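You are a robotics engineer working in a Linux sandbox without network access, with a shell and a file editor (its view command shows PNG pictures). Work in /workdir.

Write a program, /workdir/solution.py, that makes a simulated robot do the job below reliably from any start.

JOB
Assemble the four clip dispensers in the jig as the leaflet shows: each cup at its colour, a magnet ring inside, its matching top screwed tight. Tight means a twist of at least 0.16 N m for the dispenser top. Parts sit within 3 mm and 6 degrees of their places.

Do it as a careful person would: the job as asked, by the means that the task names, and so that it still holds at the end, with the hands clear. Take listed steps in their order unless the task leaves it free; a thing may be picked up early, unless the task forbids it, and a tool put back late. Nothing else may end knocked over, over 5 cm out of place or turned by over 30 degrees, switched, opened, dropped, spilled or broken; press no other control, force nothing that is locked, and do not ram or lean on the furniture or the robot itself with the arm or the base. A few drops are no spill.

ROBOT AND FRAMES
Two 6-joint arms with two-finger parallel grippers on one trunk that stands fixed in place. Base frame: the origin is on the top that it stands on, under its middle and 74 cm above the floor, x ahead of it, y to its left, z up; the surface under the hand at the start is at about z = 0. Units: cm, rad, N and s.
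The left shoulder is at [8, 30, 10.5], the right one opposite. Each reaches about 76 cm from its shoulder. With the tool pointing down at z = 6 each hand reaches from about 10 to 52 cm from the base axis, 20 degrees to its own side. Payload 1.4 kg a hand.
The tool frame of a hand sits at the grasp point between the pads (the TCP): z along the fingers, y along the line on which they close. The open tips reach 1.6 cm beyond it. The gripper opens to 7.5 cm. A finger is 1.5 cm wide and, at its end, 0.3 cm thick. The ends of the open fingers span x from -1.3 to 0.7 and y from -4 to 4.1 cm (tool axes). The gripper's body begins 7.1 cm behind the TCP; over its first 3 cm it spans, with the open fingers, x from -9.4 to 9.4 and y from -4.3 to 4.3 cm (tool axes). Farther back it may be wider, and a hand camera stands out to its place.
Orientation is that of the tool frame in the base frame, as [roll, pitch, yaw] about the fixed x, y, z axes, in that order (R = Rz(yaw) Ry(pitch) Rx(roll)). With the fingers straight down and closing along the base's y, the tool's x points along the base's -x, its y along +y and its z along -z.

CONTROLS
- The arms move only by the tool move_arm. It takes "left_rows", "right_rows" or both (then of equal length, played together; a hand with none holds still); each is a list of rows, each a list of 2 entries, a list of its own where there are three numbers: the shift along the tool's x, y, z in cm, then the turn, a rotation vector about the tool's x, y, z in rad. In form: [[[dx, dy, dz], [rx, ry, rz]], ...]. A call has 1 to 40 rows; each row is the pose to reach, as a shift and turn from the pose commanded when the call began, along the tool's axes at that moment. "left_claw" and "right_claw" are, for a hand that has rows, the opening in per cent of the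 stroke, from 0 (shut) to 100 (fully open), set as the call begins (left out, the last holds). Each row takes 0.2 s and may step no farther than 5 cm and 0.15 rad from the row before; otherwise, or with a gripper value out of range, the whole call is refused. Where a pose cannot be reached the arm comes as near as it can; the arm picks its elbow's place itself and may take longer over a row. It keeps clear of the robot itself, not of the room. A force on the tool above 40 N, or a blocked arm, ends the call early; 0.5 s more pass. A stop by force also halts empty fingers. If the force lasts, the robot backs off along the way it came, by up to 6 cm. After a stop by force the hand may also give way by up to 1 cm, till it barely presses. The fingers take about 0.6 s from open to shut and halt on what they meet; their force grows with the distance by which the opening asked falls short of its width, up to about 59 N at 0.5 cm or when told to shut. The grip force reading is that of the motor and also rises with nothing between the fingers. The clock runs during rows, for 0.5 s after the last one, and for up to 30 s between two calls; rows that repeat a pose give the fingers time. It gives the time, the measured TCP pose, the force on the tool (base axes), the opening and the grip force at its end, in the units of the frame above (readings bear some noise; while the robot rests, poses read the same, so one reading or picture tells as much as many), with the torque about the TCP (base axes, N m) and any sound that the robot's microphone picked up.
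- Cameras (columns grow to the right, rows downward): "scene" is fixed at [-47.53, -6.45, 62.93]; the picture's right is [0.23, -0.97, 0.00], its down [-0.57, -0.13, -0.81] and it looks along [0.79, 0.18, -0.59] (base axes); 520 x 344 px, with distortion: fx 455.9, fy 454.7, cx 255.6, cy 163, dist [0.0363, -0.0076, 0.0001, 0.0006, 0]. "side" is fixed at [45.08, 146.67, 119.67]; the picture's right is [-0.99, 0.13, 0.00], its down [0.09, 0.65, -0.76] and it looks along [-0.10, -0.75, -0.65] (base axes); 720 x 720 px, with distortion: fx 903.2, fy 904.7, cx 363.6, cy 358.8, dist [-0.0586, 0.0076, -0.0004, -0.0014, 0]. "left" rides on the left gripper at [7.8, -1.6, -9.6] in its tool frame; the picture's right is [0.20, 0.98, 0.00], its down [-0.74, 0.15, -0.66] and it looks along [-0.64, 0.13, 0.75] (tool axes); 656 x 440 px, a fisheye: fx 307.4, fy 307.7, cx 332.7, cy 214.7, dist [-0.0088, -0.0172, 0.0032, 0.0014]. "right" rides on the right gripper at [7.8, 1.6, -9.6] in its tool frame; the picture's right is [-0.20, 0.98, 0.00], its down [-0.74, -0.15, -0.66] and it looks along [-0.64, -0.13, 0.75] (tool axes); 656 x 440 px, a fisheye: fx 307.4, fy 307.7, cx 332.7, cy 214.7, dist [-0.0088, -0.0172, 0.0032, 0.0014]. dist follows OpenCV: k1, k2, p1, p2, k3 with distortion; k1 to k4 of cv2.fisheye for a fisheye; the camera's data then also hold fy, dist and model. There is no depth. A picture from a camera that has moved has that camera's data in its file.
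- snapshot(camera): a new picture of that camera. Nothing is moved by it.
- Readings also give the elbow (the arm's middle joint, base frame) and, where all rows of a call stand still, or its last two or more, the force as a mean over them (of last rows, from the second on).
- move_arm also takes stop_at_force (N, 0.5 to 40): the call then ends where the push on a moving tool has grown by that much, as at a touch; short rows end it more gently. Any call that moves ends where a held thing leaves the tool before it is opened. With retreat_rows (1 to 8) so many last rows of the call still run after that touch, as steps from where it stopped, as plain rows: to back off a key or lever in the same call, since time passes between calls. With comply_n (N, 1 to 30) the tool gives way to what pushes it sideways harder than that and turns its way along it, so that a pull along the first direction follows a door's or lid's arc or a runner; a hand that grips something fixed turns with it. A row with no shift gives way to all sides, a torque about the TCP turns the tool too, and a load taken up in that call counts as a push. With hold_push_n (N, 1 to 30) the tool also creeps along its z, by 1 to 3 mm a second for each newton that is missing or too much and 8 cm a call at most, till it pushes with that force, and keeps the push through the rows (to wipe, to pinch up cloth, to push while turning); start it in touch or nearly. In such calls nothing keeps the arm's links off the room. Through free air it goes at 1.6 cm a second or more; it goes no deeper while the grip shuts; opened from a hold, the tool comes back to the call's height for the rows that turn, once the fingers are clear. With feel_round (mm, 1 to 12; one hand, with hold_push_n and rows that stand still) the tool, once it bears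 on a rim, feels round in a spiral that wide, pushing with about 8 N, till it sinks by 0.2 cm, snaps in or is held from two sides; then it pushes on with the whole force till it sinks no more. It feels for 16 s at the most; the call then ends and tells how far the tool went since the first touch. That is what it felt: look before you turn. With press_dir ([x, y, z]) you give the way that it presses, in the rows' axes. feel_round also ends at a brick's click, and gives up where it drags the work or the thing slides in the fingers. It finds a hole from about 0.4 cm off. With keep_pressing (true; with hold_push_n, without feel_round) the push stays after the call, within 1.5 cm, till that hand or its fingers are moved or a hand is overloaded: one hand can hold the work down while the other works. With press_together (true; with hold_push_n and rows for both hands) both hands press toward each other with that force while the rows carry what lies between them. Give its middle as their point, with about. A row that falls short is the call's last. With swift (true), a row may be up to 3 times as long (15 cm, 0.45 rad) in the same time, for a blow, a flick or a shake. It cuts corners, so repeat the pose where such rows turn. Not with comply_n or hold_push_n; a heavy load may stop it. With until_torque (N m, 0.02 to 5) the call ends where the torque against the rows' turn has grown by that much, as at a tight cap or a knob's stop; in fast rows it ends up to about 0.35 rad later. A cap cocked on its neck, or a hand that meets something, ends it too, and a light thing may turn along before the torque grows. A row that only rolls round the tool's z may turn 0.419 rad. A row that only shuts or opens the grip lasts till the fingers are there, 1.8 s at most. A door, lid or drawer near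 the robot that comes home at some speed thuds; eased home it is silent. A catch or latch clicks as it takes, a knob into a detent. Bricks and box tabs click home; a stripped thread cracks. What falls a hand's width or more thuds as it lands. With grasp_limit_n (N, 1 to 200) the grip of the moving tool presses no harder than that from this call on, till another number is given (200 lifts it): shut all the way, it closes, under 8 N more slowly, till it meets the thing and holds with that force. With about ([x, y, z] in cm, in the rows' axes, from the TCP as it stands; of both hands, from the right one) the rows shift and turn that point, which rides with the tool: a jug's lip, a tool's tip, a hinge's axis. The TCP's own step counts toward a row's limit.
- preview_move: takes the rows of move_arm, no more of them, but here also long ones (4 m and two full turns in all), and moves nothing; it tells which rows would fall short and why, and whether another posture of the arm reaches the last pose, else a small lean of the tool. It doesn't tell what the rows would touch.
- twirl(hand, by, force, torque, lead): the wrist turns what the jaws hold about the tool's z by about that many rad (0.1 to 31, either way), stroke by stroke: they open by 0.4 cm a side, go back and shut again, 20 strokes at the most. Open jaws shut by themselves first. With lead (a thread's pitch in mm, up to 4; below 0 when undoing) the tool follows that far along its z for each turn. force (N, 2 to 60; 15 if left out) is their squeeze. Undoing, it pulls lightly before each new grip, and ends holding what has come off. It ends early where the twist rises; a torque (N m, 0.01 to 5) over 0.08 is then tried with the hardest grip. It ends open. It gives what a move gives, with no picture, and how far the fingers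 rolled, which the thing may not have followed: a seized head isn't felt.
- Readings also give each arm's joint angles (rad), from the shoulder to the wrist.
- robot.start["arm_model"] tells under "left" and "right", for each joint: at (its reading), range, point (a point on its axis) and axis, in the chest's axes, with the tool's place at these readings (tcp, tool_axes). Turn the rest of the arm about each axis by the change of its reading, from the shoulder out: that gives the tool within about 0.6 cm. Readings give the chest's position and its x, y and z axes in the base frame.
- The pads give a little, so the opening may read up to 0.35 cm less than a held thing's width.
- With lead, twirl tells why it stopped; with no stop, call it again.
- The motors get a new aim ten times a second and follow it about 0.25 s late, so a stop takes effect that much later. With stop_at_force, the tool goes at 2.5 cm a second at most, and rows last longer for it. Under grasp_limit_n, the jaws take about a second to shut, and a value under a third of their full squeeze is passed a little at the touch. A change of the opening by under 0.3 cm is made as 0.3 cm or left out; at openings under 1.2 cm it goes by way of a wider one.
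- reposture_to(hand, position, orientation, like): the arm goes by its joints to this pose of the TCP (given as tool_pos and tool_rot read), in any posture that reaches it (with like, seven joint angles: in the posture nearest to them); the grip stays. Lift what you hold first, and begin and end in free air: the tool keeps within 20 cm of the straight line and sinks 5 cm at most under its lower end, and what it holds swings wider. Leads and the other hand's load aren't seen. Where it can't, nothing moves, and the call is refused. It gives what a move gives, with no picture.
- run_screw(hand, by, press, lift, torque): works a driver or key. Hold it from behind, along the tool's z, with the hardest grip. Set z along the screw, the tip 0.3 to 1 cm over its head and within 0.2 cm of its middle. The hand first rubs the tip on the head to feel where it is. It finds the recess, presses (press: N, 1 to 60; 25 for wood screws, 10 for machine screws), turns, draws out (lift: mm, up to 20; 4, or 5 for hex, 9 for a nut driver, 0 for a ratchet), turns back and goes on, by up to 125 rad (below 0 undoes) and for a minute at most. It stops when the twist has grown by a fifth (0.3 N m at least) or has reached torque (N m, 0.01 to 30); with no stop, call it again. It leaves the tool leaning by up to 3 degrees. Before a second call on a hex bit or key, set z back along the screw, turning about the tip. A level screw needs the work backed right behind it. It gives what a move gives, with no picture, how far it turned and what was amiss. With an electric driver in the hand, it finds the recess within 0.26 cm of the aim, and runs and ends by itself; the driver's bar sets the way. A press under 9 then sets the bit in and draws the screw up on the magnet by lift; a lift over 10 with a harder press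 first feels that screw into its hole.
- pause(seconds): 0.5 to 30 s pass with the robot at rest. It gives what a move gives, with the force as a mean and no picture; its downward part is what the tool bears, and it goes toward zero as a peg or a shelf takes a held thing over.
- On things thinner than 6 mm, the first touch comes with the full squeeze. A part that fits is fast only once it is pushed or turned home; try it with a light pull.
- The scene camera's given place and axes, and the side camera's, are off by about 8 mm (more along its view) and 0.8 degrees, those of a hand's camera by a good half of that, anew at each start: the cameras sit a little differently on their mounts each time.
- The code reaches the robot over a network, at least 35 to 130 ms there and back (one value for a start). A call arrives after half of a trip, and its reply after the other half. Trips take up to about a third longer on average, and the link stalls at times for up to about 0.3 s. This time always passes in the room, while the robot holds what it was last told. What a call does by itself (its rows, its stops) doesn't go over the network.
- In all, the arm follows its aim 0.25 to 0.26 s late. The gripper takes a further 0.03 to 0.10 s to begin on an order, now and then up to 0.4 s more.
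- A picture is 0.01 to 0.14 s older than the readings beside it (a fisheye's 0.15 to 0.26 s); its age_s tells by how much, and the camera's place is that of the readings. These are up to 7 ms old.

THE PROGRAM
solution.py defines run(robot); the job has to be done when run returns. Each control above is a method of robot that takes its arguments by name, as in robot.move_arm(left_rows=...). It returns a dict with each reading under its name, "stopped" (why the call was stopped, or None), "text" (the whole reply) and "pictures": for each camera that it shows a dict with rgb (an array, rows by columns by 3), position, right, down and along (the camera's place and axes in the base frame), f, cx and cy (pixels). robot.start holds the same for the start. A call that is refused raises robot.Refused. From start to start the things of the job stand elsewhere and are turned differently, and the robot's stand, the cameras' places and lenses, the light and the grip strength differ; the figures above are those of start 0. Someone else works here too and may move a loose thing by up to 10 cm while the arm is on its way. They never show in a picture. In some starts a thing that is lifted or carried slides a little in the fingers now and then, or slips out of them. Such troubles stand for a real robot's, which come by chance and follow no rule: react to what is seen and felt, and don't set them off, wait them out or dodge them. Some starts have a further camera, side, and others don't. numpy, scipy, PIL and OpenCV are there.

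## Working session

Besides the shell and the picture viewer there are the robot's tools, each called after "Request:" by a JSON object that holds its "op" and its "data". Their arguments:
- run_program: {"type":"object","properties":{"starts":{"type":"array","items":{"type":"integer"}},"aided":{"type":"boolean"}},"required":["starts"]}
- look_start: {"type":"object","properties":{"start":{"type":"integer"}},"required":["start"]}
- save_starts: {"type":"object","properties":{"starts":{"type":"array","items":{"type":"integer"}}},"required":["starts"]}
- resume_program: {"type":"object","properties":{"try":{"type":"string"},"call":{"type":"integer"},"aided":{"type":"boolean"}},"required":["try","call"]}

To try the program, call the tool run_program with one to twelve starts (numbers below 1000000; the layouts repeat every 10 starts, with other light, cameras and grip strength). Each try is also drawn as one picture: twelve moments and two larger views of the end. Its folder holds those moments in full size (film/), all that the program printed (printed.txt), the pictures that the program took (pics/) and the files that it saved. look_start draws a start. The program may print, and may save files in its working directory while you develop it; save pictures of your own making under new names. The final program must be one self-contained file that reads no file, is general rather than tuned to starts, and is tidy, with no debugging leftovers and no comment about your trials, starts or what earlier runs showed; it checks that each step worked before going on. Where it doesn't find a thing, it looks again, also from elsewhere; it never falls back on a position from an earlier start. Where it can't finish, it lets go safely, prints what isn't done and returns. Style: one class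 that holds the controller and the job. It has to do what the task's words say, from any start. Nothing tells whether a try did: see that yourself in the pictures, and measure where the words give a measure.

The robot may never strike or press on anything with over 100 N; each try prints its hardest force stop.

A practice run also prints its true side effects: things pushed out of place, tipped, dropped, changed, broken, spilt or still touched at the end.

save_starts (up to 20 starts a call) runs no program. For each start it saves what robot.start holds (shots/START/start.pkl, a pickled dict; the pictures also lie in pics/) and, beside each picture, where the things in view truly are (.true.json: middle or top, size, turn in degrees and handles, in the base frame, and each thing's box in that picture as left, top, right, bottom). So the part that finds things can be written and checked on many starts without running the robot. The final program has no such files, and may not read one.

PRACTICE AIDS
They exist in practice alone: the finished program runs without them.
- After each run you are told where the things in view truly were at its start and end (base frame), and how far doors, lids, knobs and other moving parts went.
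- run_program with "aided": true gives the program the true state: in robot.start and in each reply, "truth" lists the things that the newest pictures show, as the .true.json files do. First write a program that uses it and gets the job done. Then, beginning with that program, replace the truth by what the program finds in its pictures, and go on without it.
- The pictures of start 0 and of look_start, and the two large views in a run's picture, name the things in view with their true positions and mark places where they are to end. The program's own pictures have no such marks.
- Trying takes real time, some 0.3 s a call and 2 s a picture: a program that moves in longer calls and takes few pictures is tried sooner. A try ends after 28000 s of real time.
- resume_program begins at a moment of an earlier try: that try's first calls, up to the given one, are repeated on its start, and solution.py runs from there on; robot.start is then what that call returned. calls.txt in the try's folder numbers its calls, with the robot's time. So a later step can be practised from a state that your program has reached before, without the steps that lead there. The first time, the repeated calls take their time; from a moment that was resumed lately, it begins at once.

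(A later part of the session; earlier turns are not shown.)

```bash
cd /workdir && cat src/a_head.py
```

```text
"""Assemble four clip dispensers in a jig: cups, then magnet rings, then screw tops.

The arms are soft and their readings are a few degrees off, so every grasp and every
insertion is steered by the hand's camera: outlines of the jig and of the parts are fitted
to each picture, which gives the true pose of the hand, of the target and of what is held.
Lengths are in cm, angles in rad, poses are 4 x 4 matrices in the base frame.
"""
from contextlib import suppress
from itertools import islice, product
from types import SimpleNamespace as Record

import cv2
import numpy as np
from numpy.linalg import inv, norm
from scipy.ndimage import map_coordinates
from scipy.optimize import least_squares
from scipy.sparse.csgraph import dijkstra
from scipy.spatial.distance import cdist
from scipy.spatial.transform import Rotation

UP = np.array([0.0, 0.0, 1.0])
COLOURS = ("red", "blue", "green", "yellow")

# The jig: x runs along the pockets, y away from the bench's rear wall, toward the colour labels.
POCKETS = (13.5, 4.5, -4.5, -13.5)
PLATE_TOP, POCKET_FLOOR, POCKET_RIM = 0.8, 0.9, 2.0
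LABEL_Y, WALL_Y = 4.2, -38.4
# Beyond this y, a part that falls could roll off the bench's front edge.
BRINK_Y = 32.0

# The parts, each with its origin in the middle of its underside.
PARTS = [*product(["cup"], COLOURS), ("ring", "black"), *product(["top"], COLOURS)]
HEIGHT = {"cup": 5.8, "ring": 0.95, "top": 1.9}
SHOULDER_HEIGHT, MOUTH = 4.5, 5.8
RING_SEAT, TOP_LOOSE, TOP_TIGHT = 5.4, 5.3, 4.8
RADIUS = {"cup": 2.27, "ring": 1.6, "top": 2.32}

# The leaflet's board, and its rows of four coloured drawings as (first spot, step).
BOARD_HALF, BOARD_LENGTH, BOARD_LEAN = 21.0, 30.5, np.radians(30)
BOARD_ROWS = (((9.25, 7.0), (2.82, 0.0)), ((-3.8, 9.0), (2.58, -0.56)),
              ((-3.85, 21.65), (2.6, -0.56)), ((-7.75, 13.3), (-2.85, 0.0)),
              ((-17.3, 8.95), (2.62, -0.55)))

# The hand. A finger's corners are (x, thickness, z) in the tool frame.
STROKE = 7.5
FINGERTIP = (0.68, 0.125, 1.5)
FINGER = np.array([(0.65, 0, 1.55), (-0.6, 0, 1.55), (0.65, 0.25, 1.55), (-0.6, 0.25, 1.55),
                   (0.85, 0, 0), (-1.6, 0, 0), (0.85, 0.35, 0), (-1.6, 0.35, 0),
                   (0.85, 0, -1.8), (-2.6, 0, -1.8), (0.85, 0.65, -1.8), (-2.6, 0.65, -1.8),
                   (0.85, 0, -3.6), (-3.7, 0, -3.6), (0.85, 1.5, -3.6), (-3.7, 1.5, -3.6),
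                   (0.85, 0, -5.5), (-5.0, 0, -5.5), (0.85, 2.35, -5.5), (-5.0, 2.35, -5.5),
                   (0.85, 0, -7.2), (-7.5, 0, -7.2), (0.85, 2.35, -7.2), (-7.5, 2.35, -7.2),
                   (0.85, 0, -7.3), (-9.3, 0, -7.3), (0.85, 2.35, -7.3), (-9.3, 2.35, -7.3)])
BODY = np.array([(x, y, -8.8, 1.9) for x in (-7.6, -4.4, -1.2) for y in (-2.8, 0, 2.8)]
                + [(-4.4, 0, z, 3.5) for z in (-12, -16, -20, -24)] + [(3, 0, -11.5, 1.8)])

# The arm's six joints among its readings, and how far friction makes each trail its aim.
JOINTS = [0, 1, 3, 4, 5, 6]
SHOULDER, WRIST, ROLL = 1, [3, 4, 5], np.eye(6)[5]
LAG = np.radians([[0.33, 0.3, 0.75, 0.65, 0.65, 0.6], [0.4, 0.3, 0.75, 0.6, 0.7, 0.65]])
LAG_PER_REACH = np.radians([[0, 0.032, 0.015, 0, 0, 0], [0, 0.02, 0, 0, 0, 0]])

# A hold puts the point of the pads at (x, z) of the tool against this height and width of the part.
# Beside each kind's own hold, a far cup can be held high up, across its faces or its corners.
FAR_HOLDS = ["faces", "corners"]
PAD_POINT = {"cup": (-0.3, 0.0), "ring": (-0.05, 1.3), "top": (-0.15, 1.0), "faces": (0, 0), "corners": (0, 0)}
GRIP_HEIGHT = {"cup": 3.7, "ring": 0.65, "top": 1.05, "faces": 4.6, "corners": 4.6}
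GRIP_WIDTH = {"cup": 4.54, "ring": 3.2, "top": 4.64, "faces": 4.54, "corners": 6.2}
DEPTH_PLAY = {"cup": 1.2, "ring": 0.3, "top": 0.6}
GRIP_FORCE = {"cup": 30, "ring": 40, "top": 40}

# Parts are assembled with the fingers swung forward a little, which eases the reach.
WORK_TILT = 0.12
# A part that cannot be taken so is first taken some other way and relayed to a better place.
RELAY_TILTS = WORK_TILT + 0.13 * np.arange(-7, 8)
RELAY_COST, FAR_COST = 2.5, 4.0
# A part may be let go with these leans; it settles at the nearest quarter turn.
RELEASE_LEANS = (0, 0.17, 0.35, np.pi / 2, np.pi / 2 + 0.15, np.pi)
# Held at more than these slants to the fingers, it needs one or two relays more to stand upright.
SLANT_STAGES = np.array([1.15, 2.52])

# Screwing: the wrist's roll each way, the push as a depth of command, and torques in N m.
ROLL_RANGE, PRESS = 1.78, 1.0
SEAT_TORQUE, TIGHT_TORQUE = 0.15, 0.42
LEAST_TURN, BRISK_TURN, MOST_TURN = np.radians([340, 425, 800])

# A part that will not go in is put down and taken anew after so many tries.
TRIES_PER_HOLD = 3
# The job is given up after so many actions that complete no step.
PATIENCE = 36

# Places to look from and to rest at, as (position, yaw, tilt).
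LOOKOUTS = {"left": (((31, 19, 17), -0.5, 0.12), ((40, 26, 14), -0.6, 0.12), ((21, 7, 15), -1.1, 0.1),
                     ((42, 33, 16), 0.1, 0.3), ((20, 22, 16), -0.6, 0.1), ((28, 34, 16), 0.2, 0.1),
                     ((54, 32, 14), 0, 0.5), ((14, 12, 14), -1.4, 0), ((44, 42, 14), 0.5, 0.4),
                     ((50, 22, 14), -0.1, 0.4), ((24, 38, 14), 0.9, 0), ((23, 29, 15), 1.8, 0),
                     ((15, -7, 14), -1.8, 0.1), ((62, 34, 13), -0.2, 0.7)),
            "right": (((24, -24, 15), 0.2, 0), ((15, -12, 16), 1.2, 0), ((20, -2, 16), 0.4, 0.1),
                      ((22, -10, 15), 0.5, 0.1), ((20, 4, 16), 0.2, 0.1))}
RESTS = {"left": ((28, 36, 16), 0.2, 0.1), "right": ((18, -38, 16), -0.3, 0.15)}

# Doubts: standard deviations of a pose's shift and turn, and of an edge's place in pixels.
EDGE_BIAS = 1.0
FIXED = np.full(6, 1e-5)
LOST = np.array([1.5, 1.5, 1.5, 0.04, 0.04, 0.04])
IN_POCKET = np.array([0.1, 0.1, 0.01, 1e-4, 1e-4, 1e-4])
ON_CUP = np.array([0.15, 0.15, 0.2, 1e-4, 1e-4, 1e-4])
DRIFT = np.array([0.25, 0.25, 0.25, 0.01, 0.01, 0.01])
IN_HAND = np.array([0.4, 0.1, 0.4, 0.02, 0.15, 0.02])
LYING = {"cup": np.array([1, 1, 0.02, 1e-3, 1e-3, 0.5]),
         "ring": np.array([1, 1, 0.02, 1e-3, 1e-3, 1e-4]),
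         "top": np.array([1, 1, 0.02, 1e-3, 1e-3, 1e-4])}
TUMBLED = np.array([1, 1, 0.1, 0.03, 0.03, 0.5])
PROPPED = np.array([0.7, 0.7, 0.7, 0.25, 0.25, 0.25])

# A fallen part is looked for at these (lean, spin about its axis), on supports of these heights.
FALLEN_TURNS = {"cup": [*product((0, 25, 60, 90, 135, 180), [0]), (90, 30), (90, -30)],
                "ring": [*product((0, 28, 58, 90), [0])],
                "top": [*product((0, 28, 58, 90, 122, 152, 180), [0])]}
FALLEN_FLOORS = {"cup": (0, 1.5), "ring": (0, 1.5, 6), "top": (0, 1.5, 6)}


class Trouble(Exception):
    """A step did not work out."""


def altered(record, **changes):
    return Record(**{**vars(record), **changes})


# ---------------------------------------------------------------------------- geometry

def pose(position=(0, 0, 0), turn=(0, 0, 0)):
    """The pose with this position and this rotation vector."""
    result = np.eye(4)
    result[:3, :3] = cv2.Rodrigues(np.asarray(turn, float))[0]
    result[:3, 3] = position
    return result


def frame_of(axes, position):
    left, _, right = np.linalg.svd(np.transpose(axes))
    result = pose(position)
    result[:3, :3] = left @ right
    return result


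def upright(x, y, z, yaw=0.0):
    return pose((x, y, z), (0, 0, yaw))


def tool_pose(position, yaw, tilt=0.0):
    """Fingers down, camera behind them when facing yaw, fingers swung forward by tilt."""
    return upright(*position, yaw) @ pose(turn=(0, np.pi - tilt, 0))


def turn_of(rotation):
    """The rotation vector of a matrix that turns by less than half a turn."""
    axis = 0.5 * np.array([rotation[2, 1] - rotation[1, 2], rotation[0, 2] - rotation[2, 0],
                           rotation[1, 0] - rotation[0, 1]])
    size = norm(axis)
    return axis * np.arctan2(size, 0.5 * (np.trace(rotation[:3, :3]) - 1)) / max(size, 1e-12)


def difference(goal, start):
    """Shift and turn from start to goal, along the base's axes."""
    return np.r_[goal[:3, 3] - start[:3, 3], turn_of(goal[:3, :3] @ start[:3, :3].T)]


def nudged(start, step):
    """The pose shifted by step[:3] and turned about its origin by step[3:], in base axes."""
    result = pose(turn=step[3:]) @ start
    result[:3, 3] = start[:3, 3] + step[:3]
    return result


def raised(start, height):
    return pose((0, 0, height)) @ start


def carried(frame, points):
    return np.asarray(points, float) @ frame[:3, :3].T + frame[:3, 3]


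def yaw_of(frame):
    """The heading of a thing or of a tool, from its y axis."""
    return np.arctan2(-frame[0, 1], frame[1, 1])


def lean_of(frame):
    return np.arccos(np.clip(frame[2, 2], -1, 1))


def slant_of(seat):
    """How far the fingers are swung forward from the axis of a part that has this pose in the tool's frame."""
    return np.arctan2(-seat[0, 2], -seat[2, 2])


def apart(one, other):
    return norm(one[:2, 3] - other[:2, 3])


def wrapped(angle, period=2 * np.pi):
    return (angle + period / 2) % period - period / 2


def backed(tool, distance):
    return tool @ pose((0, 0, -distance))


def rows_to(goals, start):
    """Poses as the rows of a call that begins at start."""
    steps = [inv(start) @ goal for goal in goals]
    return [[step[:3, 3].tolist(), Rotation.from_matrix(step[:3, :3]).as_rotvec().tolist()] for step in steps]


def eased(length, pace):
    """Shares of a way, a row each, that begin and end slowly and never step beyond pace."""
    count = int(1.3 * length / pace) + 4
    return (1 - np.cos(np.pi * np.arange(1, count + 1) / count)) / 2


def box_distance(points, low, high):
    beyond = np.maximum(np.subtract(low, points), np.subtract(points, high))
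    return norm(np.maximum(beyond, 0), axis=1) + np.minimum(beyond.max(axis=1), 0)


def post_distance(points, radius, height):
    flat = np.c_[norm(points[:, :2], axis=1), points[:, 2]]
    return box_distance(flat, (-radius, 0), (radius, height))


def part_distance(part, points):
    points = carried(inv(part.pose), points)
    radius, height = RADIUS[part.kind], HEIGHT[part.kind]
    if part.kind == "cup":
        return np.minimum(box_distance(points, (-radius, -radius, 0), (radius, radius, SHOULDER_HEIGHT)),
                          post_distance(points, 1.9, height))
    return post_distance(points, radius, height)


def jig_distance(jig, points):
    points = carried(inv(jig), points)
    walls = [box_distance(points, (x - 3.15, -3.15, -1), (x + 3.15, 3.15, POCKET_RIM)) for x in POCKETS]
    return np.min(walls + [box_distance(points, (-19.5, -3.8, -1), (19.5, 5.2, PLATE_TOP))], axis=0)


def board_distance(board, points):
    """The leaflet with its rear support, as a wedge."""
    x, y, z = carried(inv(board), points).T
    face = np.max([z * np.sin(BOARD_LEAN) - y * np.cos(BOARD_LEAN), -y, y - 19.5 + 0.13 * z,
                   z - BOARD_LENGTH * np.cos(BOARD_LEAN)], axis=0)
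    return box_distance(np.c_[x, face], (-BOARD_HALF, -99), (BOARD_HALF, 0))


def trunk_distance(points):
    """The camera pole on its foot, and the two arms' pedestals."""
    pole = points + np.outer(np.maximum(points[:, 2] - 10, 0), (0.3, 0, 0))
    pedestal = np.c_[points[:, 0] - 6, abs(points[:, 1]) - 30, points[:, 2]]
    return np.min([post_distance(points, 5, 5), post_distance(points, 3.5, 10),
                   post_distance(pole, 2.2, 99), post_distance(pedestal, 5.7, 14),
                   box_distance(pedestal, (-3.5, -10, -1), (3.5, 10, 1))], axis=0)


# ---------------------------------------------------------------------------- outlines

def circle(radius, count):
    angles = np.arange(count) * 2 * np.pi / count
    normals = np.c_[np.cos(angles), np.sin(angles), np.zeros(count)]
    return radius * normals, normals


def segment(start, end, count):
    """Points on a straight edge that has the solid on its left."""
    points = np.c_[np.linspace(start, end, count), np.zeros(count)]
    normal = np.cross(points[-1] - points[0], UP)
    return points, np.tile(normal / norm(normal), (count, 1))


def rectangle(x0, x1, y0, y1, along, across, corner=0.25):
    sides = (segment((x0 + corner, y0), (x1 - corner, y0), along),
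             segment((x1, y0 + corner), (x1, y1 - corner), across),
             segment((x1 - corner, y1), (x0 + corner, y1), along),
             segment((x0, y1 - corner), (x0, y0 + corner), across))
    return tuple(np.vstack(part) for part in zip(*sides))


def rounded_square(half, radius):
    normals = carried(upright(0, 0, 0, np.pi / 16), circle(1, 16)[1])
    return np.sign(normals) * (half - radius) + radius * normals, normals


def samples(points, sides, faces, tint, sure=True, depth=0.0):
    """Points on edges, each between two faces with these normals; depth is a hole's, over its width."""
    count = len(points)
    return Record(points=points, sides=sides, faces=np.broadcast_to(faces, points.shape),
                  tint=np.full(count, tint, object), sure=np.full(count, sure), depth=np.full(count, depth))


def prism(shape, low, high, tint, sure=(True, True)):
    """Both rims of an upright prism. One that is not sure may be missed on its far side, behind clear plastic."""
    points, normals = shape
    return joined([samples(points + low * UP, normals, -UP, tint, sure[0]),
                   samples(points + high * UP, normals, UP, tint, sure[1])])


def flanks(shape, heights, tint):
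    """The upright edges between the facets of a convex prism."""
    points, normals = shape
    before, after = (normals + np.roll(normals, shift, axis=0) for shift in (1, -1))
    return joined([samples(points + height * UP, before, after, tint) for height in heights])


def hole(radius, count, low, high, tint):
    points, normals = circle(radius, count)
    return joined([samples(points + height * UP, -normals, face, tint, depth=(high - low) / (2 * radius))
                   for height, face in ((low, -UP), (high, UP))])


def joined(prisms):
    return Record(**{key: np.concatenate([getattr(part, key) for part in prisms]) for key in vars(prisms[0])})


def portion(outline, chosen):
    return Record(**{key: values[chosen] for key, values in vars(outline).items()})


def band_outline(tint):
    return joined([prism(circle(1.87, 36), 5.25, 5.75, tint, (False, True)),
                   flanks(circle(1.87, 36), [5.5], tint)])


def neck_outline(tint):
    return joined([band_outline(tint), hole(1.62, 24, 5.38, 5.7, tint)])


def eye_outline(count):
    """The hole through a ring, whose shape shows how the ring leans."""
    return hole(0.97, count, 0.0, 0.9, "black")


def part_outline(kind, tint):
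    if kind == "cup":
        foot = rectangle(-2.25, 2.25, -2.25, 2.25, 16, 16, 0.35)
        return joined([prism(foot, 0.06, 1.25, tint, (True, False)), neck_outline(tint),
                       flanks(rounded_square(2.265, 0.15), np.linspace(0.25, 1.05, 5), tint)])
    if kind == "ring":
        return joined([prism(circle(1.6, 36), 0.06, 0.85, tint), eye_outline(18),
                       flanks(circle(1.6, 36), [0.3, 0.6], tint)])
< truncated lines 350-455 >
...p.ones((5, 5), np.uint8))


def hidden_mask(picture, mount, width):
    """Where the hand's own fingers and body, or the edge of the lens, hide the view."""
    rows, columns = picture["rgb"].shape[:2]
    mask = np.ones((rows, columns), np.uint8)
    cv2.circle(mask, (round(picture["cx"]), round(picture["cy"])), columns // 2 - 8, 0, -1)
    mask[:3] = mask[-3:] = 1
    solids = [finger[k:k + 8] for finger in finger_points(width) for k in range(0, len(FINGER) - 4, 4)]
    solids += [[(x, y + dy, z) for x in (0.8, -7) for dy in (0, 2) for z in (-6.1, -10)]
               for y in range(-6, 6, 2)]
    return covered(mask, picture, mount, solids)


def silhouette(view, camera, frame, outline):
    """The samples of an outline that bound it in the picture, with their pixels and directions."""
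    toward = (inv(frame) @ camera)[:3, 3] - outline.points
    to_side, to_face = ((toward * normals).sum(axis=1) for normals in (outline.sides, outline.faces))
    open_to_view = abs(to_side * to_face) >= outline.depth * (toward[:, :2] ** 2).sum(axis=1)
    rim = portion(altered(outline, sure=outline.sure | (to_side > 0)), (to_side * to_face < 0) & open_to_view)
    pixels, ahead, beyond = (project(view.picture, camera, carried(frame, rim.points + 0.01 * step))
                             for step in (0, np.cross(rim.faces, rim.sides), rim.sides + rim.faces))
    along = (ahead - pixels) / (norm(ahead - pixels, axis=1, keepdims=True) + 1e-12)
    across = along[:, ::-1] * (1, -1)
    across *= np.sign(((beyond - pixels) * across).sum(axis=1, keepdims=True))
    return altered(rim, pixels=pixels, along=along, across=across)


def find_edges(view, camera, frame, outline, reach):
    """Search across an outline's silhouette, up to reach pixels, for the picture's edges."""
    whole = silhouette(view, camera, frame, outline)
    rim = portion(whole, sampled(view.hidden, whole.pixels, outside=1) == 0)
    points, pixels, along, across, tint = rim.points, rim.pixels, rim.along, rim.across, rim.tint
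    steps = np.arange(-reach - 1.5, reach + 1.6, 0.5)
    offsets, found = np.zeros(len(points)), np.zeros(len(points), bool)
    for name in set(tint):
        chosen = tint == name
        line = pixels[chosen, None] + across[chosen, None] * steps[:, None]
        strip = line + np.array([-1, 0, 1])[:, None, None, None] * along[chosen, None]
        tinted, light = (sampled(view.slopes[key], strip, 1).mean(axis=0) for key in (name, "black"))
        drop = tinted[:, :-4] - tinted[:, 4:] + 0.5 * abs(light[:, :-4] - light[:, 4:])
        before, here, after = drop[:, :-2], drop[:, 1:-1], drop[:, 2:]
        inner = sampled(view.masks[name], line)
        usable = ((here >= before) & (here > after) & (here > 11)
                  & (inner[:, :-6] | inner[:, 1:-5] > 0)
                  & (sampled(view.hidden, line[:, 3:-3], outside=1) == 0))
        merit = usable * here * (1 - 0.5 * (steps[3:-3] / (reach + 0.5)) ** 2)
        best = np.arange(len(line)), merit.argmax(axis=1)
        bend = np.minimum(before[best] - 2 * here[best] + after[best], -1e-6)
        offsets[chosen] = steps[3:-3][best[1]] + np.clip(0.25 * (before[best] - after[best]) / bend, -0.5, 0.5)
        found[chosen] = usable[best]
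    return Record(points=points[found], pixels=(pixels + across * offsets[:, None])[found],
                  across=across[found], sure=rim.sure[found], visible=rim.sure.sum(),
                  share=rim.sure.sum() / max(1, whole.sure.sum()))


def fit_outlines(view, bodies, camera_doubt, reaches, expected=None):
    """Move the view's camera and the bodies, each within its doubt, till the outlines fit.

    A doubt holds six standard deviations (shift and turn, base axes); the camera's are about
    the TCP, and about the expected tool pose if one is given. Blur may bloat or shrink each
    outline as a whole, which is left out of the fit. Sets each body's pose, its numbers of
    visible and of fitting edge samples, and their shares; returns the tool's pose.
    """
    poses = [view.tool] + [body.pose for body in bodies]
    priors = poses if expected is None else [expected] + poses[1:]
    stiffness = np.concatenate([camera_doubt] + [body.doubt for body in bodies]) ** -2.0
    for reach in reaches:
        edges = [find_edges(view, poses[0] @ view.mount, frame, body.outline, reach)
                 for body, frame in zip(bodies, poses[1:])]
        for tolerance in (reach / 2, reach / 3, reach / 5):
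            hessian = np.diag(stiffness)
            gradient = stiffness * np.concatenate([difference(*pair) for pair in zip(poses, priors)])
            for index, (body, edge) in enumerate(zip(bodies, edges), 1):
                points = carried(poses[index], edge.points)
                probes = points + np.vstack([np.zeros(3), 1e-3 * np.eye(3)])[:, None]
                gaps = ((project(view.picture, poses[0] @ view.mount, probes) - edge.pixels)
                        * edge.across).sum(axis=-1)
                slope = (gaps[1:] - gaps[0]).T / 1e-3
                jacobian = np.hstack([-slope, -np.cross(points - poses[0][:3, 3], slope),
                                      slope, np.cross(points - poses[index][:3, 3], slope)])
                weights = 1 / (tolerance ** 2 + gaps[0] ** 2)
                unknowns = np.r_[0:6, 6 * index:6 * index + 6]
                bloat = weights @ jacobian / (weights.sum() + EDGE_BIAS ** -2)
                weighted = weights[:, None] * (jacobian - bloat)
                hessian[np.ix_(unknowns, unknowns)] += weighted.T @ jacobian
                gradient[unknowns] += weighted.T @ gaps[0]
                body.hits = int((edge.sure & (abs(gaps[0]) < np.maximum(0.06 * norm(slope, axis=1), 1))).sum())
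                body.match, body.share, body.visible = body.hits / max(edge.visible, 1), edge.share, edge.visible
            steps = -np.linalg.solve(hessian, gradient).reshape(-1, 6)
            poses = [nudged(*pair) for pair in zip(poses, steps)]
    for body, frame in zip(bodies, poses[1:]):
        body.pose = frame
    return poses[0]


def find_fingertips(pictures):
    """The pixels of both open fingertips, which stay dark while the background changes."""
    image = np.max([picture["rgb"][..., 0] for picture in pictures], axis=0).astype(np.float32)
    dark = (image < 0.45 * np.percentile(image, 80)).astype(np.uint8)
    labels = cv2.connectedComponents(cv2.morphologyEx(dark, cv2.MORPH_OPEN, np.ones((3, 3))))[1]
    middle = image.shape[1] // 2
    rows, columns = np.nonzero(labels == np.bincount(labels[-30:, middle - 60:middle + 60].ravel())[1:].argmax() + 1)
    tips = []
    for side in (-1, 1):
        finger = abs(columns - middle - side * 90) < 70
        row = rows[finger].min()
        column = round(columns[finger & (rows < row + 3)].mean())
        patch = image[row - 8:row + 9, column - 8:column + 9]
        limit = (np.median(patch[:5]) + np.percentile(patch[-5:], 15)) / 2
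        fine = (cv2.resize(patch, None, fx=8, fy=8, interpolation=cv2.INTER_CUBIC) < limit).astype(np.uint8)
        parts = cv2.connectedComponents(fine)[1]
        v, u = np.nonzero(parts == np.bincount(parts[-8:].ravel())[1:].argmax() + 1)
        tips.append((column - 8.5 + (u[v < v.min() + 24].mean() + 0.5) / 8, row - 8.5 + (v.min() + 0.5) / 8))
    return np.array(tips)


def find_labels(view):
    """The jig's four labels in the picture, as (colour, pixel), in the order of its pockets."""
    camera = view.tool @ view.mount
    labels = []
    for colour in COLOURS:
        parts, stats, centres = cv2.connectedComponentsWithStats(view.masks[colour] & (1 - view.hidden))[1:]
        options = []
        for index in np.nonzero(stats[1:, cv2.CC_STAT_AREA] > 80)[0] + 1:
            blob = (parts == index).astype(np.uint8)
            border = cv2.dilate(blob, np.ones((7, 7))) > cv2.dilate(blob, np.ones((5, 5)))
            flat = on_level(view.picture, camera, np.argwhere(blob)[:, ::-1], PLATE_TOP)
            short, long = sorted(cv2.minAreaRect(flat[:, :2].astype(np.float32))[1])
            if view.masks["wood"][border].mean() > 0.6 and 0.8 < short < 2.5 and 3 < long < 6.5:
                options.append((abs(long - 4.4) + abs(short - 1.4), colour, centres[index]))
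        if not options:
            return None
        labels.append(min(options, key=lambda option: option[0])[1:])
    places = on_level(view.picture, camera, [pixel for _, pixel in labels], PLATE_TOP)
    axis = np.linalg.svd(places - places.mean(axis=0))[2][0]
    beside = [project(view.picture, camera, places + side * 4 * np.cross(UP, axis)) for side in (-1, 1)]
    wood = [sampled(view.masks["wood"], pixels).sum() for pixels in beside]
    along = places @ axis * (1 if wood[0] > wood[1] else -1)
    if wood[0] == wood[1] or abs(np.diff(np.sort(along)) - 9).max() > 2.5:
        return None
    return [labels[index] for index in np.argsort(-along)]


def candidates(view, kind, tint, centre, span):
    """Places within span of centre where a level cut through the picture looks like the part."""
    cell = 0.15
    axis = np.arange(-span - 3, span + 3, cell)
    x, y = np.meshgrid(centre[0] + axis, centre[1] + axis)
    distance = np.hypot(*np.mgrid[-21:22, -21:22]) * cell
    cuts = {"cup": ((5.5, 1.62, 1.9, 0.8), (5.5, 2.3, 2.7, -0.35), (5.5, 0, 1.2, -0.15), (1.1, 1.3, 2.2, 0.45)),
            "ring": ((0.8, 1.1, 1.5, 1.1), (0.8, 2.0, 2.4, -0.8), (0.5, 0, 0.6, -0.3)),
            "top": ((1.75, 1.2, 2.1, 1.1), (1.75, 2.7, 3.1, -0.6), (1.75, 0, 0.7, -0.4))}[kind]
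    camera = view.tool @ view.mount
    score = np.zeros(x.shape, np.float32)
    for height, inner, outer, weight in cuts:
        pixels = project(view.picture, camera, np.dstack([x, y, np.full_like(x, height)]))
        seen = sampled(1 - view.hidden, pixels).astype(np.float32)
        band = ((distance >= inner) & (distance <= outer)).astype(np.float32)
        band /= band.sum()
        score += (weight * cv2.filter2D(seen * sampled(view.masks[tint], pixels), -1, band)
                  / np.maximum(cv2.filter2D(seen, -1, band), 0.6))
    peaks = (score == cv2.dilate(score, np.ones((15, 15)))) & (score > 0.45)
    ranked = np.argsort(-score[peaks])[:8]
    return np.c_[x[peaks], y[peaks]][ranked]


def fallen_candidates(view, kind, tint, pixel):
    """The part in those poses, however tilted or propped up, that best explain a patch at this pixel."""
    camera, part = view.tool @ view.mount, new_part(kind, tint, np.eye(4))
    patch = cv2.GaussianBlur(view.masks[tint].astype(np.float32), (0, 0), 1.5)

    def slid_to_fit(frame):
        middle = middle_of(altered(part, pose=frame))
        frame = pose(on_level(view.picture, camera, pixel, middle[2]) - middle) @ frame
        rim = silhouette(view, camera, frame, part.outline)
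        span = np.clip((0.4 if kind == "cup" else 0.2) * np.ptp(rim.pixels, axis=0).max(), 3, 50)
        shifts = np.mgrid[-span:span:2.5, -span:span:2.5].reshape(2, -1).T
        inner, outer = (sampled(patch, (rim.pixels + side * rim.across)[rim.sure] + shifts[:, None])
                        for side in (-2, 2))
        scores = (inner - outer).mean(axis=1)
        here, there = on_level(view.picture, camera, [pixel, pixel + shifts[scores.argmax()]], middle[2])
        return scores.max(), pose(there - here) @ frame

    floors = [floor for floor in FALLEN_FLOORS[kind]
              if 8 < norm(on_level(view.picture, camera, pixel, floor + 2) - camera[:3, 3]) < 36]
    for (lean, spin), floor in product(FALLEN_TURNS[kind], floors):
        headings = np.radians(np.arange(0, 360 if lean % 180 else 90 if kind == "cup" else 1, 15))
        frames = [tipped(kind, upright(0, 0, floor, heading), np.radians(lean)) for heading in headings]
        score, frame = max((slid_to_fit(frame @ upright(0, 0, 0, np.radians(spin))) for frame in frames),
                           key=lambda trial: trial[0])
        propped = bool(floor or lean % 90 or spin)
        if score > 0.2:
            yield altered(part, pose=frame, propped=propped, doubt=PROPPED if propped else TUMBLED)


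def find_board(views, jig):
    """The leaflet's pose from its coloured drawings: origin mid-bottom, y toward its back."""
    spots = np.array([[np.add(first, np.multiply(step, k)) for first, step in BOARD_ROWS] for k in range(4)])
    spots = np.dstack([spots[..., 0], spots[..., 1] * np.sin(BOARD_LEAN), spots[..., 1] * np.cos(BOARD_LEAN)])
    nearness = [[np.exp(-cv2.distanceTransform(1 - (view.masks[colour] & (1 - view.hidden)), cv2.DIST_L2, 3) / 6)
                 for colour in COLOURS] for view in views]
    best = carried(jig, (0, -13, 0)) * (1, 1, 0) + (0, 0, yaw_of(jig) + np.pi)
    for span, swing, count in ((20, 0.6, 20), (2, 0.08, 5)):
        shifts = np.mgrid[-count:count + 1, -count:count + 1, :1].reshape(3, -1).T * span / count
        trials = []
        for yaw in best[2] + np.linspace(-swing, swing, count + 1):
            points = carried(upright(best[0], best[1], 0, yaw), spots) + shifts[:, None, None]
            total = 0
            for view, maps in zip(views, nearness):
                pixels = project(view.picture, view.tool @ view.mount, points)
                total = total + sum(sampled(maps[k], pixels[:, k]).sum(axis=1) for k in range(4))
            trials.append((total.max(), *(best[:2] + shifts[total.argmax(), :2]), yaw))
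        best = np.array(max(trials)[1:])
    return upright(best[0], best[1], 0, best[2])


# ---------------------------------------------------------------------------- kinematics

def chain(arm, angles, skew):
    """The tool's pose at these joint angles, and the frames of the links that carry the joints.

    skew displaces the last joint with the hand; it stands for all errors of the readings.
    """
    frame, links = np.eye(4), []
    for axis, point, angle in zip(arm.axes, arm.points, angles - arm.reference):
        links.append(frame @ skew if len(links) == 5 else frame)
        joint = pose(turn=axis * angle)
        joint[:3, 3] = point - joint[:3, :3] @ point
        frame = links[-1] @ joint
    return frame @ arm.tool, np.array(links)


def forward(arm, angles, skew=np.eye(4)):
    return chain(arm, angles, skew)[0]


def jacobian_of(arm, angles, skew):
    tool, links = chain(arm, angles, skew)
    axes = np.einsum("jik,jk->ji", links[:, :3, :3], arm.axes)
    points = np.einsum("jik,jk->ji", links[:, :3, :3], arm.points) + links[:, :3, 3]
    return tool, np.vstack([np.cross(axes, tool[:3, 3] - points).T, axes.T])


def inverse(arm, goal, seed, skew=np.eye(4)):
    """Joint angles near the seed that put the tool at the goal, or None."""
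    angles = np.array(seed, float)
    for _ in range(30):
        tool, jacobian = jacobian_of(arm, angles, skew)
        error = difference(goal, tool)
        if abs(error).max() < 1e-5:
            return angles
        step = np.linalg.lstsq(jacobian, error, rcond=None)[0]
        angles += step / max(1, abs(step).max() / 0.4)
    return None
```

```bash
cd /workdir && sed -n 348,458p src/a_head.py
```

```text
        return joined([prism(circle(1.6, 36), 0.06, 0.85, tint), eye_outline(18),
                       flanks(circle(1.6, 36), [0.3, 0.6], tint)])
    return joined([prism(circle(2.29, 44), 0.0, 1.8, tint), hole(0.98, 18, 1.66, 1.77, tint),
                   flanks(circle(2.29, 44), [0.4, 0.9, 1.4], tint)])


def new_part(kind, tint, frame):
    return Record(kind=kind, hold=kind, tint=tint, pose=frame, outline=part_outline(kind, tint),
                  doubt=LYING[kind], seen=True, trust=1.0, propped=False, tries=0)


def middle_of(part):
    return carried(part.pose, HEIGHT[part.kind] / 2 * UP)


def alike(one, other):
    """Whether two records tell of the same part."""
    return (one.kind, one.tint) == (other.kind, other.tint) and norm(middle_of(one) - middle_of(other)) < 2.5


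def in_line(one, other, eye):
    """Whether two records, as seen from here, may stand for the same patch of a picture."""
    ray = middle_of(one) - eye
    return norm(np.cross(middle_of(other) - eye, ray)) < RADIUS[one.kind] * norm(ray)


def tipped(kind, frame, lean):
    """The pose of a part that stands at this frame, tipped about its y axis and resting at the same level."""
    return frame @ pose((0, 0, RADIUS[kind] * abs(np.sin(lean)) - HEIGHT[kind] * min(np.cos(lean), 0)), (0, lean, 0))


def open_for(part):
    return min(GRIP_WIDTH[part.hold] + 1.8, STROKE)


def jig_outline(order):
    prisms = []
    for x, colour in zip(POCKETS, order):
        prisms += [prism(rectangle(x - 2.2, x + 2.2, LABEL_Y - 0.7, LABEL_Y + 0.7, 12, 4), 0.87, 0.87, colour),
                   prism(segment((x - 2.8, -3.13), (x + 2.8, -3.13), 10), 1.95, 1.95, "wood")]
    edges = [segment((19.2, 5.16), (-19.2, 5.16), 60), segment((19.49, -3.4), (19.49, 4.9), 16),
             segment((-19.49, 4.9), (-19.49, -3.4), 16)]
    edges += [segment((x - 0.6, -3.78), (x + 0.6, -3.78), 4) for x in (-18.4, -9, 0, 9, 18.4)]
    return joined(prisms + [prism(edge, 0.0, PLATE_TOP, "wood") for edge in edges])


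# ---------------------------------------------------------------------------- pictures

def project(picture, camera, points):
    """Pixels of points in a fisheye picture taken from this camera pose."""
    local = (np.asarray(points, float) - camera[:3, 3]) @ camera[:3, :3]
    off_axis = np.hypot(local[..., 0], local[..., 1]) + 1e-9
    angle = np.minimum(np.arctan2(off_axis, local[..., 2]), 1.4)
    scale = angle * np.polyval(np.r_[picture["dist"][::-1], 1], angle ** 2) / off_axis
    return np.stack([picture["cx"] + picture["f"] * scale * local[..., 0],
                     picture["cy"] + picture["fy"] * scale * local[..., 1]], axis=-1)


def sight_lines(picture, camera, pixels):
    flat = (np.asarray(pixels, float) - (picture["cx"], picture["cy"])) / (picture["f"], picture["fy"])
    radius = norm(flat, axis=-1, keepdims=True) + 1e-9
    angle = radius
    for _ in range(8):
        angle = radius / np.polyval(np.r_[picture["dist"][::-1], 1], angle ** 2)
    return np.concatenate([flat * np.sin(angle) / radius, np.cos(angle)], axis=-1) @ camera[:3, :3].T


def on_level(picture, camera, pixels, height):
    lines = sight_lines(picture, camera, pixels)
    return camera[:3, 3] + lines * (height - camera[2, 3]) / np.minimum(lines[..., 2:], -1e-3)


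def sampled(image, pixels, order=0, outside=0):
    return map_coordinates(image, [pixels[..., 1], pixels[..., 0]], order=order, cval=outside)


def tints_of(rgb):
    """For each tint a mask, and an image whose slope marks that tint's edges."""
    image = rgb.astype(np.float32)
    brightest = image.max(axis=2)
    plain = (brightest > 0.6 * np.percentile(brightest, 85)) & (image.min(axis=2) > 0.67 * brightest)
    image *= 150 / np.median(image[plain], axis=0)
    red, green, blue = image.transpose(2, 0, 1)
    smooth = cv2.GaussianBlur(image, (0, 0), 0.7) / 255
    hue, saturation, value = cv2.cvtColor(smooth, cv2.COLOR_RGB2HSV).transpose(2, 0, 1)
    vivid = saturation * value > 0.045
    masks = {"red": ((hue < 22) | (hue > 345)) & (saturation > 0.5) & vivid,
             "yellow": (hue > 44) & (hue < 70) & (saturation > 0.45) & vivid,
             "green": (hue > 85) & (hue < 165) & (saturation > 0.35) & vivid,
             "blue": (hue > 195) & (hue < 245) & (saturation > 0.33) & vivid,
             "wood": (hue > 22) & (hue < 46) & (saturation > 0.22) & (value > 0.1),
             "black": (value < 0.29) & (saturation * value < 0.06)}
    slopes = {"red": red - green, "yellow": green - blue, "green": green - red,
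              "blue": blue - red, "wood": red - blue, "black": -image.mean(axis=2)}
    return {tint: mask.astype(np.uint8) for tint, mask in masks.items()}, slopes


def finger_points(width):
    return [np.c_[FINGER[:, 0], side * (width / 2 + FINGER[:, 1]), FINGER[:, 2]] for side in (-1, 1)]


def covered(mask, picture, camera, solids):
    """The mask with these convex solids painted into it."""
    painted = np.zeros_like(mask)
    for solid in solids:
        corners = project(picture, camera, solid).round().astype(np.int32)
        cv2.fillConvexPoly(painted, cv2.convexHull(corners), 1)
    return mask | cv2.dilate(painted, np.ones((5, 5), np.uint8))


def hidden_mask(picture, mount, width):
```

```bash
cd /workdir && sed -n 1,300p src/b_ctrl.py
```

```text
class DispenserJob:
    """The controller of both arms, and the job."""

    def __init__(self, robot):
        self.robot = robot
        self.setbacks = (Trouble, robot.Refused, ValueError)
        self.left, self.right = (self.new_hand(name) for name in ("left", "right"))
        self.jig = self.board = None
        self.order = COLOURS
        self.loose = []
        self.placed = {}
        self.done = set()
        self.tried = []
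        self.fallen = set()
        self.missed_at = self.dropped = None
        self.patience, self.trouble = PATIENCE, "no step made progress"
        self.take_readings(robot.start)

    def new_hand(self, name):
        start = self.robot.start
        model, chest = start["arm_model"][name], frame_of(start["chest axes"], start["chest position"])
        axes = np.array(model["axis"])[JOINTS] @ chest[:3, :3].T
        hand = Record(name=name, axes=axes / norm(axes, axis=1, keepdims=True),
                      points=carried(chest, model["point"])[JOINTS],
                      tool=chest @ frame_of(model["tool_axes"], model["tcp"]),
                      reference=np.array(model["at"])[JOINTS], limits=np.array(model["range"])[JOINTS],
                      side=1 if name == "left" else -1, skew=np.eye(4), trusted=np.eye(4),
                      held=None, ready=False)
        picture = start["pictures"][name]
        hand.mount = inv(hand.tool) @ frame_of([picture[key] for key in ("right", "down", "along")],
                                               picture["position"])
        hand.parked = self.hull(hand, self.leaning(hand, tool_pose(*RESTS[name])), STROKE)
        return hand

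    def other(self, hand):
        return self.right if hand.name == "left" else self.left

    # ------------------------------------------------------------------------ motors

    def take_readings(self, reply):
        self.reply = reply
        for hand in (self.left, self.right):
            hand.angles = np.array(reply[hand.name + "_joint angles"])[JOINTS]
            hand.width = reply[hand.name + "_gripper_width"]

    def tool(self, hand):
        """Where the tool truly is, as far as the last picture tells."""
        return forward(hand, hand.angles, hand.skew)

    def anchor(self, hand):
        """Command the arm to where it stands, so that its command is known again."""
        hand.aim = np.clip(hand.angles, hand.limits[:, 0] + 0.02, hand.limits[:, 1] - 0.02)
        hand.command = forward(hand, hand.aim)
        with suppress(self.robot.Refused):
            self.take_readings(self.robot.reposture_to(
                hand=hand.name, position=hand.command[:3, 3].tolist(),
                orientation=Rotation.from_matrix(hand.command[:3, :3]).as_euler("xyz").tolist(),
                like=list(self.reply[hand.name + "_joint angles"])))

    def play(self, hand, aims, opening=None, **options):
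        """Send the motors through these joint aims, a row each; False if until_torque ends it."""
        rows, last = [], hand.command
        aims = np.clip(aims, hand.limits[:, 0] + 0.005, hand.limits[:, 1] - 0.005)
        for aim in aims:
            goal = forward(hand, aim)
            step = difference(goal, last)
            count = int(max(norm(step[:3]) / 4.5, norm(step[3:]) / 0.135)) + 1
            rows += [nudged(last, step * (k + 1) / count) for k in range(count)]
            last = goal
        if opening is not None:
            options[hand.name + "_claw"] = float(np.clip(100 * opening / STROKE, 0, 100))
        for first in range(0, len(rows), 40):
            options[hand.name + "_rows"] = rows_to(rows[first:first + 40], hand.command)
            self.take_readings(self.robot.move_arm(**options))
            reason = self.reply["stopped"]
            if reason or "out of reach" in self.reply["text"]:
                trace('STOP', reason, '|', self.reply['text'][:250].replace('\n', ' '), self.reply[hand.name + '_ft_torque'], self.reply.get('sound'))  #D
                self.anchor(hand)
                if "until_torque" in options and any(word in str(reason) for word in ("torque", "twist")):
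                    return False
                raise Trouble(f"the {hand.name} arm was stopped: {reason or 'out of reach'}")
            hand.command = rows[first:first + 40][-1]
        hand.aim = aims[-1]
        return True

    def lead(self, hand, angles, way):
        """How far each aim has to run ahead for its joint to turn this way."""
        reach = norm(forward(hand, angles)[:2, 3] - hand.points[0, :2])
        back, ahead = LAG + reach * LAG_PER_REACH
        return np.where(way > 0, ahead, -back) * (way != 0)

    def aims_along(self, hand, path):
        """Aims that lead the joints along a path of readings, each ahead by its joint's friction."""
        aims, lead, turned = [], np.zeros(6), hand.angles
        for angles in path:
            moving = abs(angles - turned) > 0.001
            lead = np.where(moving, self.lead(hand, angles, angles - turned), lead)
            turned = np.where(moving, angles, turned)
            aims.append(angles + lead)
        return aims + [aims[-1]] * 2

    def follow(self, hand, path, relax=True, **options):
        self.play(hand, self.aims_along(hand, path) + [path[-1]] * relax, **options)

    def grip(self, hand, opening, **options):
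        self.play(hand, [hand.aim], opening, **options)

    def trim(self, hand, steps):
        """Turn some joints a little and leave the others stuck in their friction."""
        way = np.sign(steps)
        ahead = np.maximum(way * (hand.aim - hand.angles), way * self.lead(hand, hand.angles, way))
        start = np.where(way, hand.angles + way * ahead, hand.aim)
        self.play(hand, [start + steps * share for share in (0.3, 0.7, 1, 1)])

    # ------------------------------------------------------------------------ ways

    def solve(self, hand, goal, seed):
        """The joint readings at which the tool is truly at the goal, and how far out of range they are."""
        if seed is None:
            bearing = self.bearing(hand, goal)
            seed = (-hand.side * bearing, 0.5, 1.4, 1.1, 1.57, hand.side * wrapped(yaw_of(goal) - bearing))
        angles = inverse(hand, goal, seed, hand.skew)
        if angles is None or angles[2] < 0.45:
            return None, 0.12
        return angles, 0.025 + max(*(hand.limits[:, 0] - angles), *(angles - hand.limits[:, 1]))

    def posture(self, hand, goal, seed=None):
        angles, excess = self.solve(hand, goal, seed)
        return None if excess > 0 else angles

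    def leaning(self, hand, goal, seed=None):
        """As posture, but with the fingers swung outward as far as the wrist's range asks."""
        bearing, lean = self.bearing(hand, goal), 0
        for _ in range(12):
            turn = lean * np.array([0, 0, 0, np.sin(bearing), -np.cos(bearing), 0])
            angles, excess = self.solve(hand, nudged(goal, turn), seed)
            if excess <= 0:
                return angles if lean < 0.5 else None
            lean += 0.003 + 0.4 * excess
        return None

    def bearing(self, hand, frame):
        return np.arctan2(*(frame[:3, 3] - hand.points[0])[1::-1])

    def line(self, hand, angles, goal, pace=3.0):
        """Postures along the straight way from these angles to the goal, or None."""
        start, path = forward(hand, angles, hand.skew), []
        step = difference(goal, start)
        for share in eased(max(norm(step[:3]), 30 * norm(step[3:])), pace):
            angles = self.leaning(hand, nudged(start, step * share), angles)
            if angles is None:
                return None
            path.append(angles)
        return path

    def swing(self, hand, start, end):
        """Postures from start to end with the joints turning evenly and the height kept even."""
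        first, last = (forward(hand, angles, hand.skew) for angles in (start, end))
        path = []
        for share in eased(max(apart(first, last), 30 * abs(end - start).max()), 3.0):
            angles = start + share * (end - start)
            tool = forward(hand, angles, hand.skew)
            tool[2, 3] = first[2, 3] + share * (last[2, 3] - first[2, 3])
            level = self.leaning(hand, tool, angles)
            path.append(angles if level is None else level)
        return path

    def hull(self, hand, angles, width):
        """Balls that fill the arm, the hand and its load: centres and radii."""
        tool, links = chain(hand, angles, hand.skew)
        elbow, wrist = (carried(links[k], hand.points[k]) for k in (2, 3))
        motor = carried(links[4], hand.points[4] + 2.8 * hand.side * hand.axes[4])
        fine = np.vstack(finger_points(width))
        fine = np.vstack([fine, (fine[::2] + fine[1::2]) / 2])
        if hand.held:
            fine = np.vstack([fine, carried(hand.held.pose, hand.held.outline.points[::4])])
        centres = np.vstack([carried(tool, np.vstack([fine, BODY[:, :3], hand.mount[:3, 3] - hand.mount[:3, 2]])),
                             motor, np.linspace(wrist, elbow, 5)])
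        return centres, np.r_[np.zeros(len(fine)), BODY[:, 3], 2.4, 4.5, np.full(5, 3.5)]

    def clearance(self, hand, angles, width, ignore=None):
        """The least distance from this posture to the room, the other arm and the parts not at ignore."""
        points, radii = self.hull(hand, angles, width)
        centres, sizes = self.other(hand).parked
        gaps = [points[:, 2] + 1.0 * (radii == 0), trunk_distance(points) - 1,
                (cdist(points, centres) - sizes).min(axis=1) - 3]
        gaps += [part_distance(part, points) for part in self.parts()
                 if ignore is None or apart(part.pose, ignore) > 1]
        if self.jig:
            gaps += [jig_distance(self.jig.pose, points), carried(inv(self.jig.pose), points)[:, 1] - WALL_Y]
        if self.board is not None:
            gaps.append(board_distance(self.board, points) - 0.5)
        return (np.min(gaps, axis=0) - radii).min()

    def barred(self, hand, tool):
        """Whether the robot would refuse this pose as too near to its own body."""
        angles = self.posture(hand, tool)
        points, radii = self.hull(hand, angles, STROKE)
        if (trunk_distance(points) - radii).min() > 4.5:
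            return False
        read = forward(hand, angles)
        way = [tool_pose((24, 12 * hand.side, 16), np.clip(yaw_of(read), -1.3, 1.3), WORK_TILT),
               backed(read, 5), raised(read, -0.7)]
        return "robot's body" in self.robot.preview_move(**{hand.name + "_rows": rows_to(way, hand.command)})["text"]

    def lifted(self, hand, angles, height, plumb):
        """The posture taken toward this height, plumb or along the fingers, as far as the arm reaches."""
        tool = forward(hand, angles, hand.skew)
        way = UP if plumb else -tool[:3, 2]
        for distance in np.arange((height - tool[2, 3]) / way[2], 0.5, -1.5):
            higher = self.leaning(hand, pose(distance * way) @ tool, angles)
            if higher is not None:
                return higher
        return angles

    def routes(self, hand, end):
        """Ways to a posture, the lowest and most direct first."""
        # An empty hand passes over any part that may have been moved; a load is carried low.
        lowest = 2.8 + hand.held.pose[2, 3] if hand.held else 8.3
        for plumb, height, radius in product((False, True), lowest + np.array([0, 2, 4, 6, 8, 11, 15]), (None, 27)):
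            up, over = (self.lifted(hand, angles, height, plumb) for angles in (hand.angles, end))
            stations = [up, over]
            if radius:
                for angles in (up, over):
                    tool = forward(hand, angles, hand.skew)
                    bearing = self.bearing(hand, tool)
                    tool[:2, 3] = hand.points[0, :2] + radius * np.array([np.cos(bearing), np.sin(bearing)])
                    tool[2, 3] = max(height, tool[2, 3])
                    stations.insert(-1, self.leaning(hand, tool, angles))
            if any(station is None for station in stations):
                continue
            legs = [self.swing(hand, *pair) for pair in zip(stations, stations[1:])]
            if up is not hand.angles:
                legs.insert(0, self.line(hand, hand.angles, forward(hand, up, hand.skew)))
            if over is not end:
                legs.append(self.line(hand, over, forward(hand, end, hand.skew)))
            if all(legs):
                yield sum(legs, [])

    def travel(self, hand, goal, opening=None):
        """Take the tool to the goal by a way that keeps clear of everything."""
        end = self.leaning(hand, goal)
        if end is None or self.clearance(hand, end, hand.width) < -0.5:
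            raise Trouble(f"the {hand.name} arm does not reach")
        width = max(hand.width, opening or 0)
        best, least = None, 1.2
        for path in self.routes(hand, end):
            room = np.array([self.clearance(hand, angles, width) for angles in path])
            places = np.array([forward(hand, angles, hand.skew)[:3, 3] for angles in path])
            wanted = np.minimum(*(room[k] - 0.2 + 0.25 * norm(places - places[k], axis=1) for k in (0, -1)))
            shortfall = (np.minimum(wanted, 2.0) - room).max()
            if shortfall < least:
                best, least = path, shortfall
            if shortfall <= 0:
                break
        if best is None:
            raise Trouble(f"the {hand.name} arm has no free way")
        trace('travel', hand.name, goal[:3, 3], len(best), 'short', least, 'zmax', max(forward(hand, a)[2, 3] for a in best))  #D
        self.follow(hand, best, opening=opening)

    def resting(self, hand):
        return not hand.held and norm(self.tool(hand)[:3, 3] - RESTS[hand.name][0]) < 4

    def park(self, hand):
        """Take an arm to its rest, where it is out of the other's way."""
        if not self.resting(hand):
            self.travel(hand, tool_pose(*RESTS[hand.name]), None if hand.held else STROKE)

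    def make_way_for(self, hand):
        self.park(self.other(hand))

    def move(self, hand, goal, pace=2.0, **options):
        path = self.line(hand, hand.angles, goal, pace)
        if path is None:
            raise Trouble(f"the {hand.name} arm does not reach")
        self.follow(hand, path, **options)

    # ------------------------------------------------------------------------ looking

    def parts(self):
        return self.loose + list(self.placed.values())

    def nearby(self, view):
        """The parts near the camera that no top hides."""
        camera = (view.tool @ view.mount)[:3, 3]
        parts = self.loose + [part for (kind, slot), part in self.placed.items()
                              if kind == "top" or ("top", slot) not in self.placed]
        return [part for part in parts if norm(part.pose[:3, 3] - camera) < 30]

    def snapshot(self, hand):
        picture = self.robot.snapshot(camera=hand.name)["pictures"][hand.name]
        return Record(picture=picture, angles=hand.angles.copy(), width=hand.width)

    def prepare(self, hand, view):
        view.masks, view.slopes = tints_of(view.picture["rgb"])
        view.hidden = hidden_mask(view.picture, hand.mount, view.width)
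        view.mount, view.tool = hand.mount, forward(hand, view.angles, hand.skew)
        return view
```

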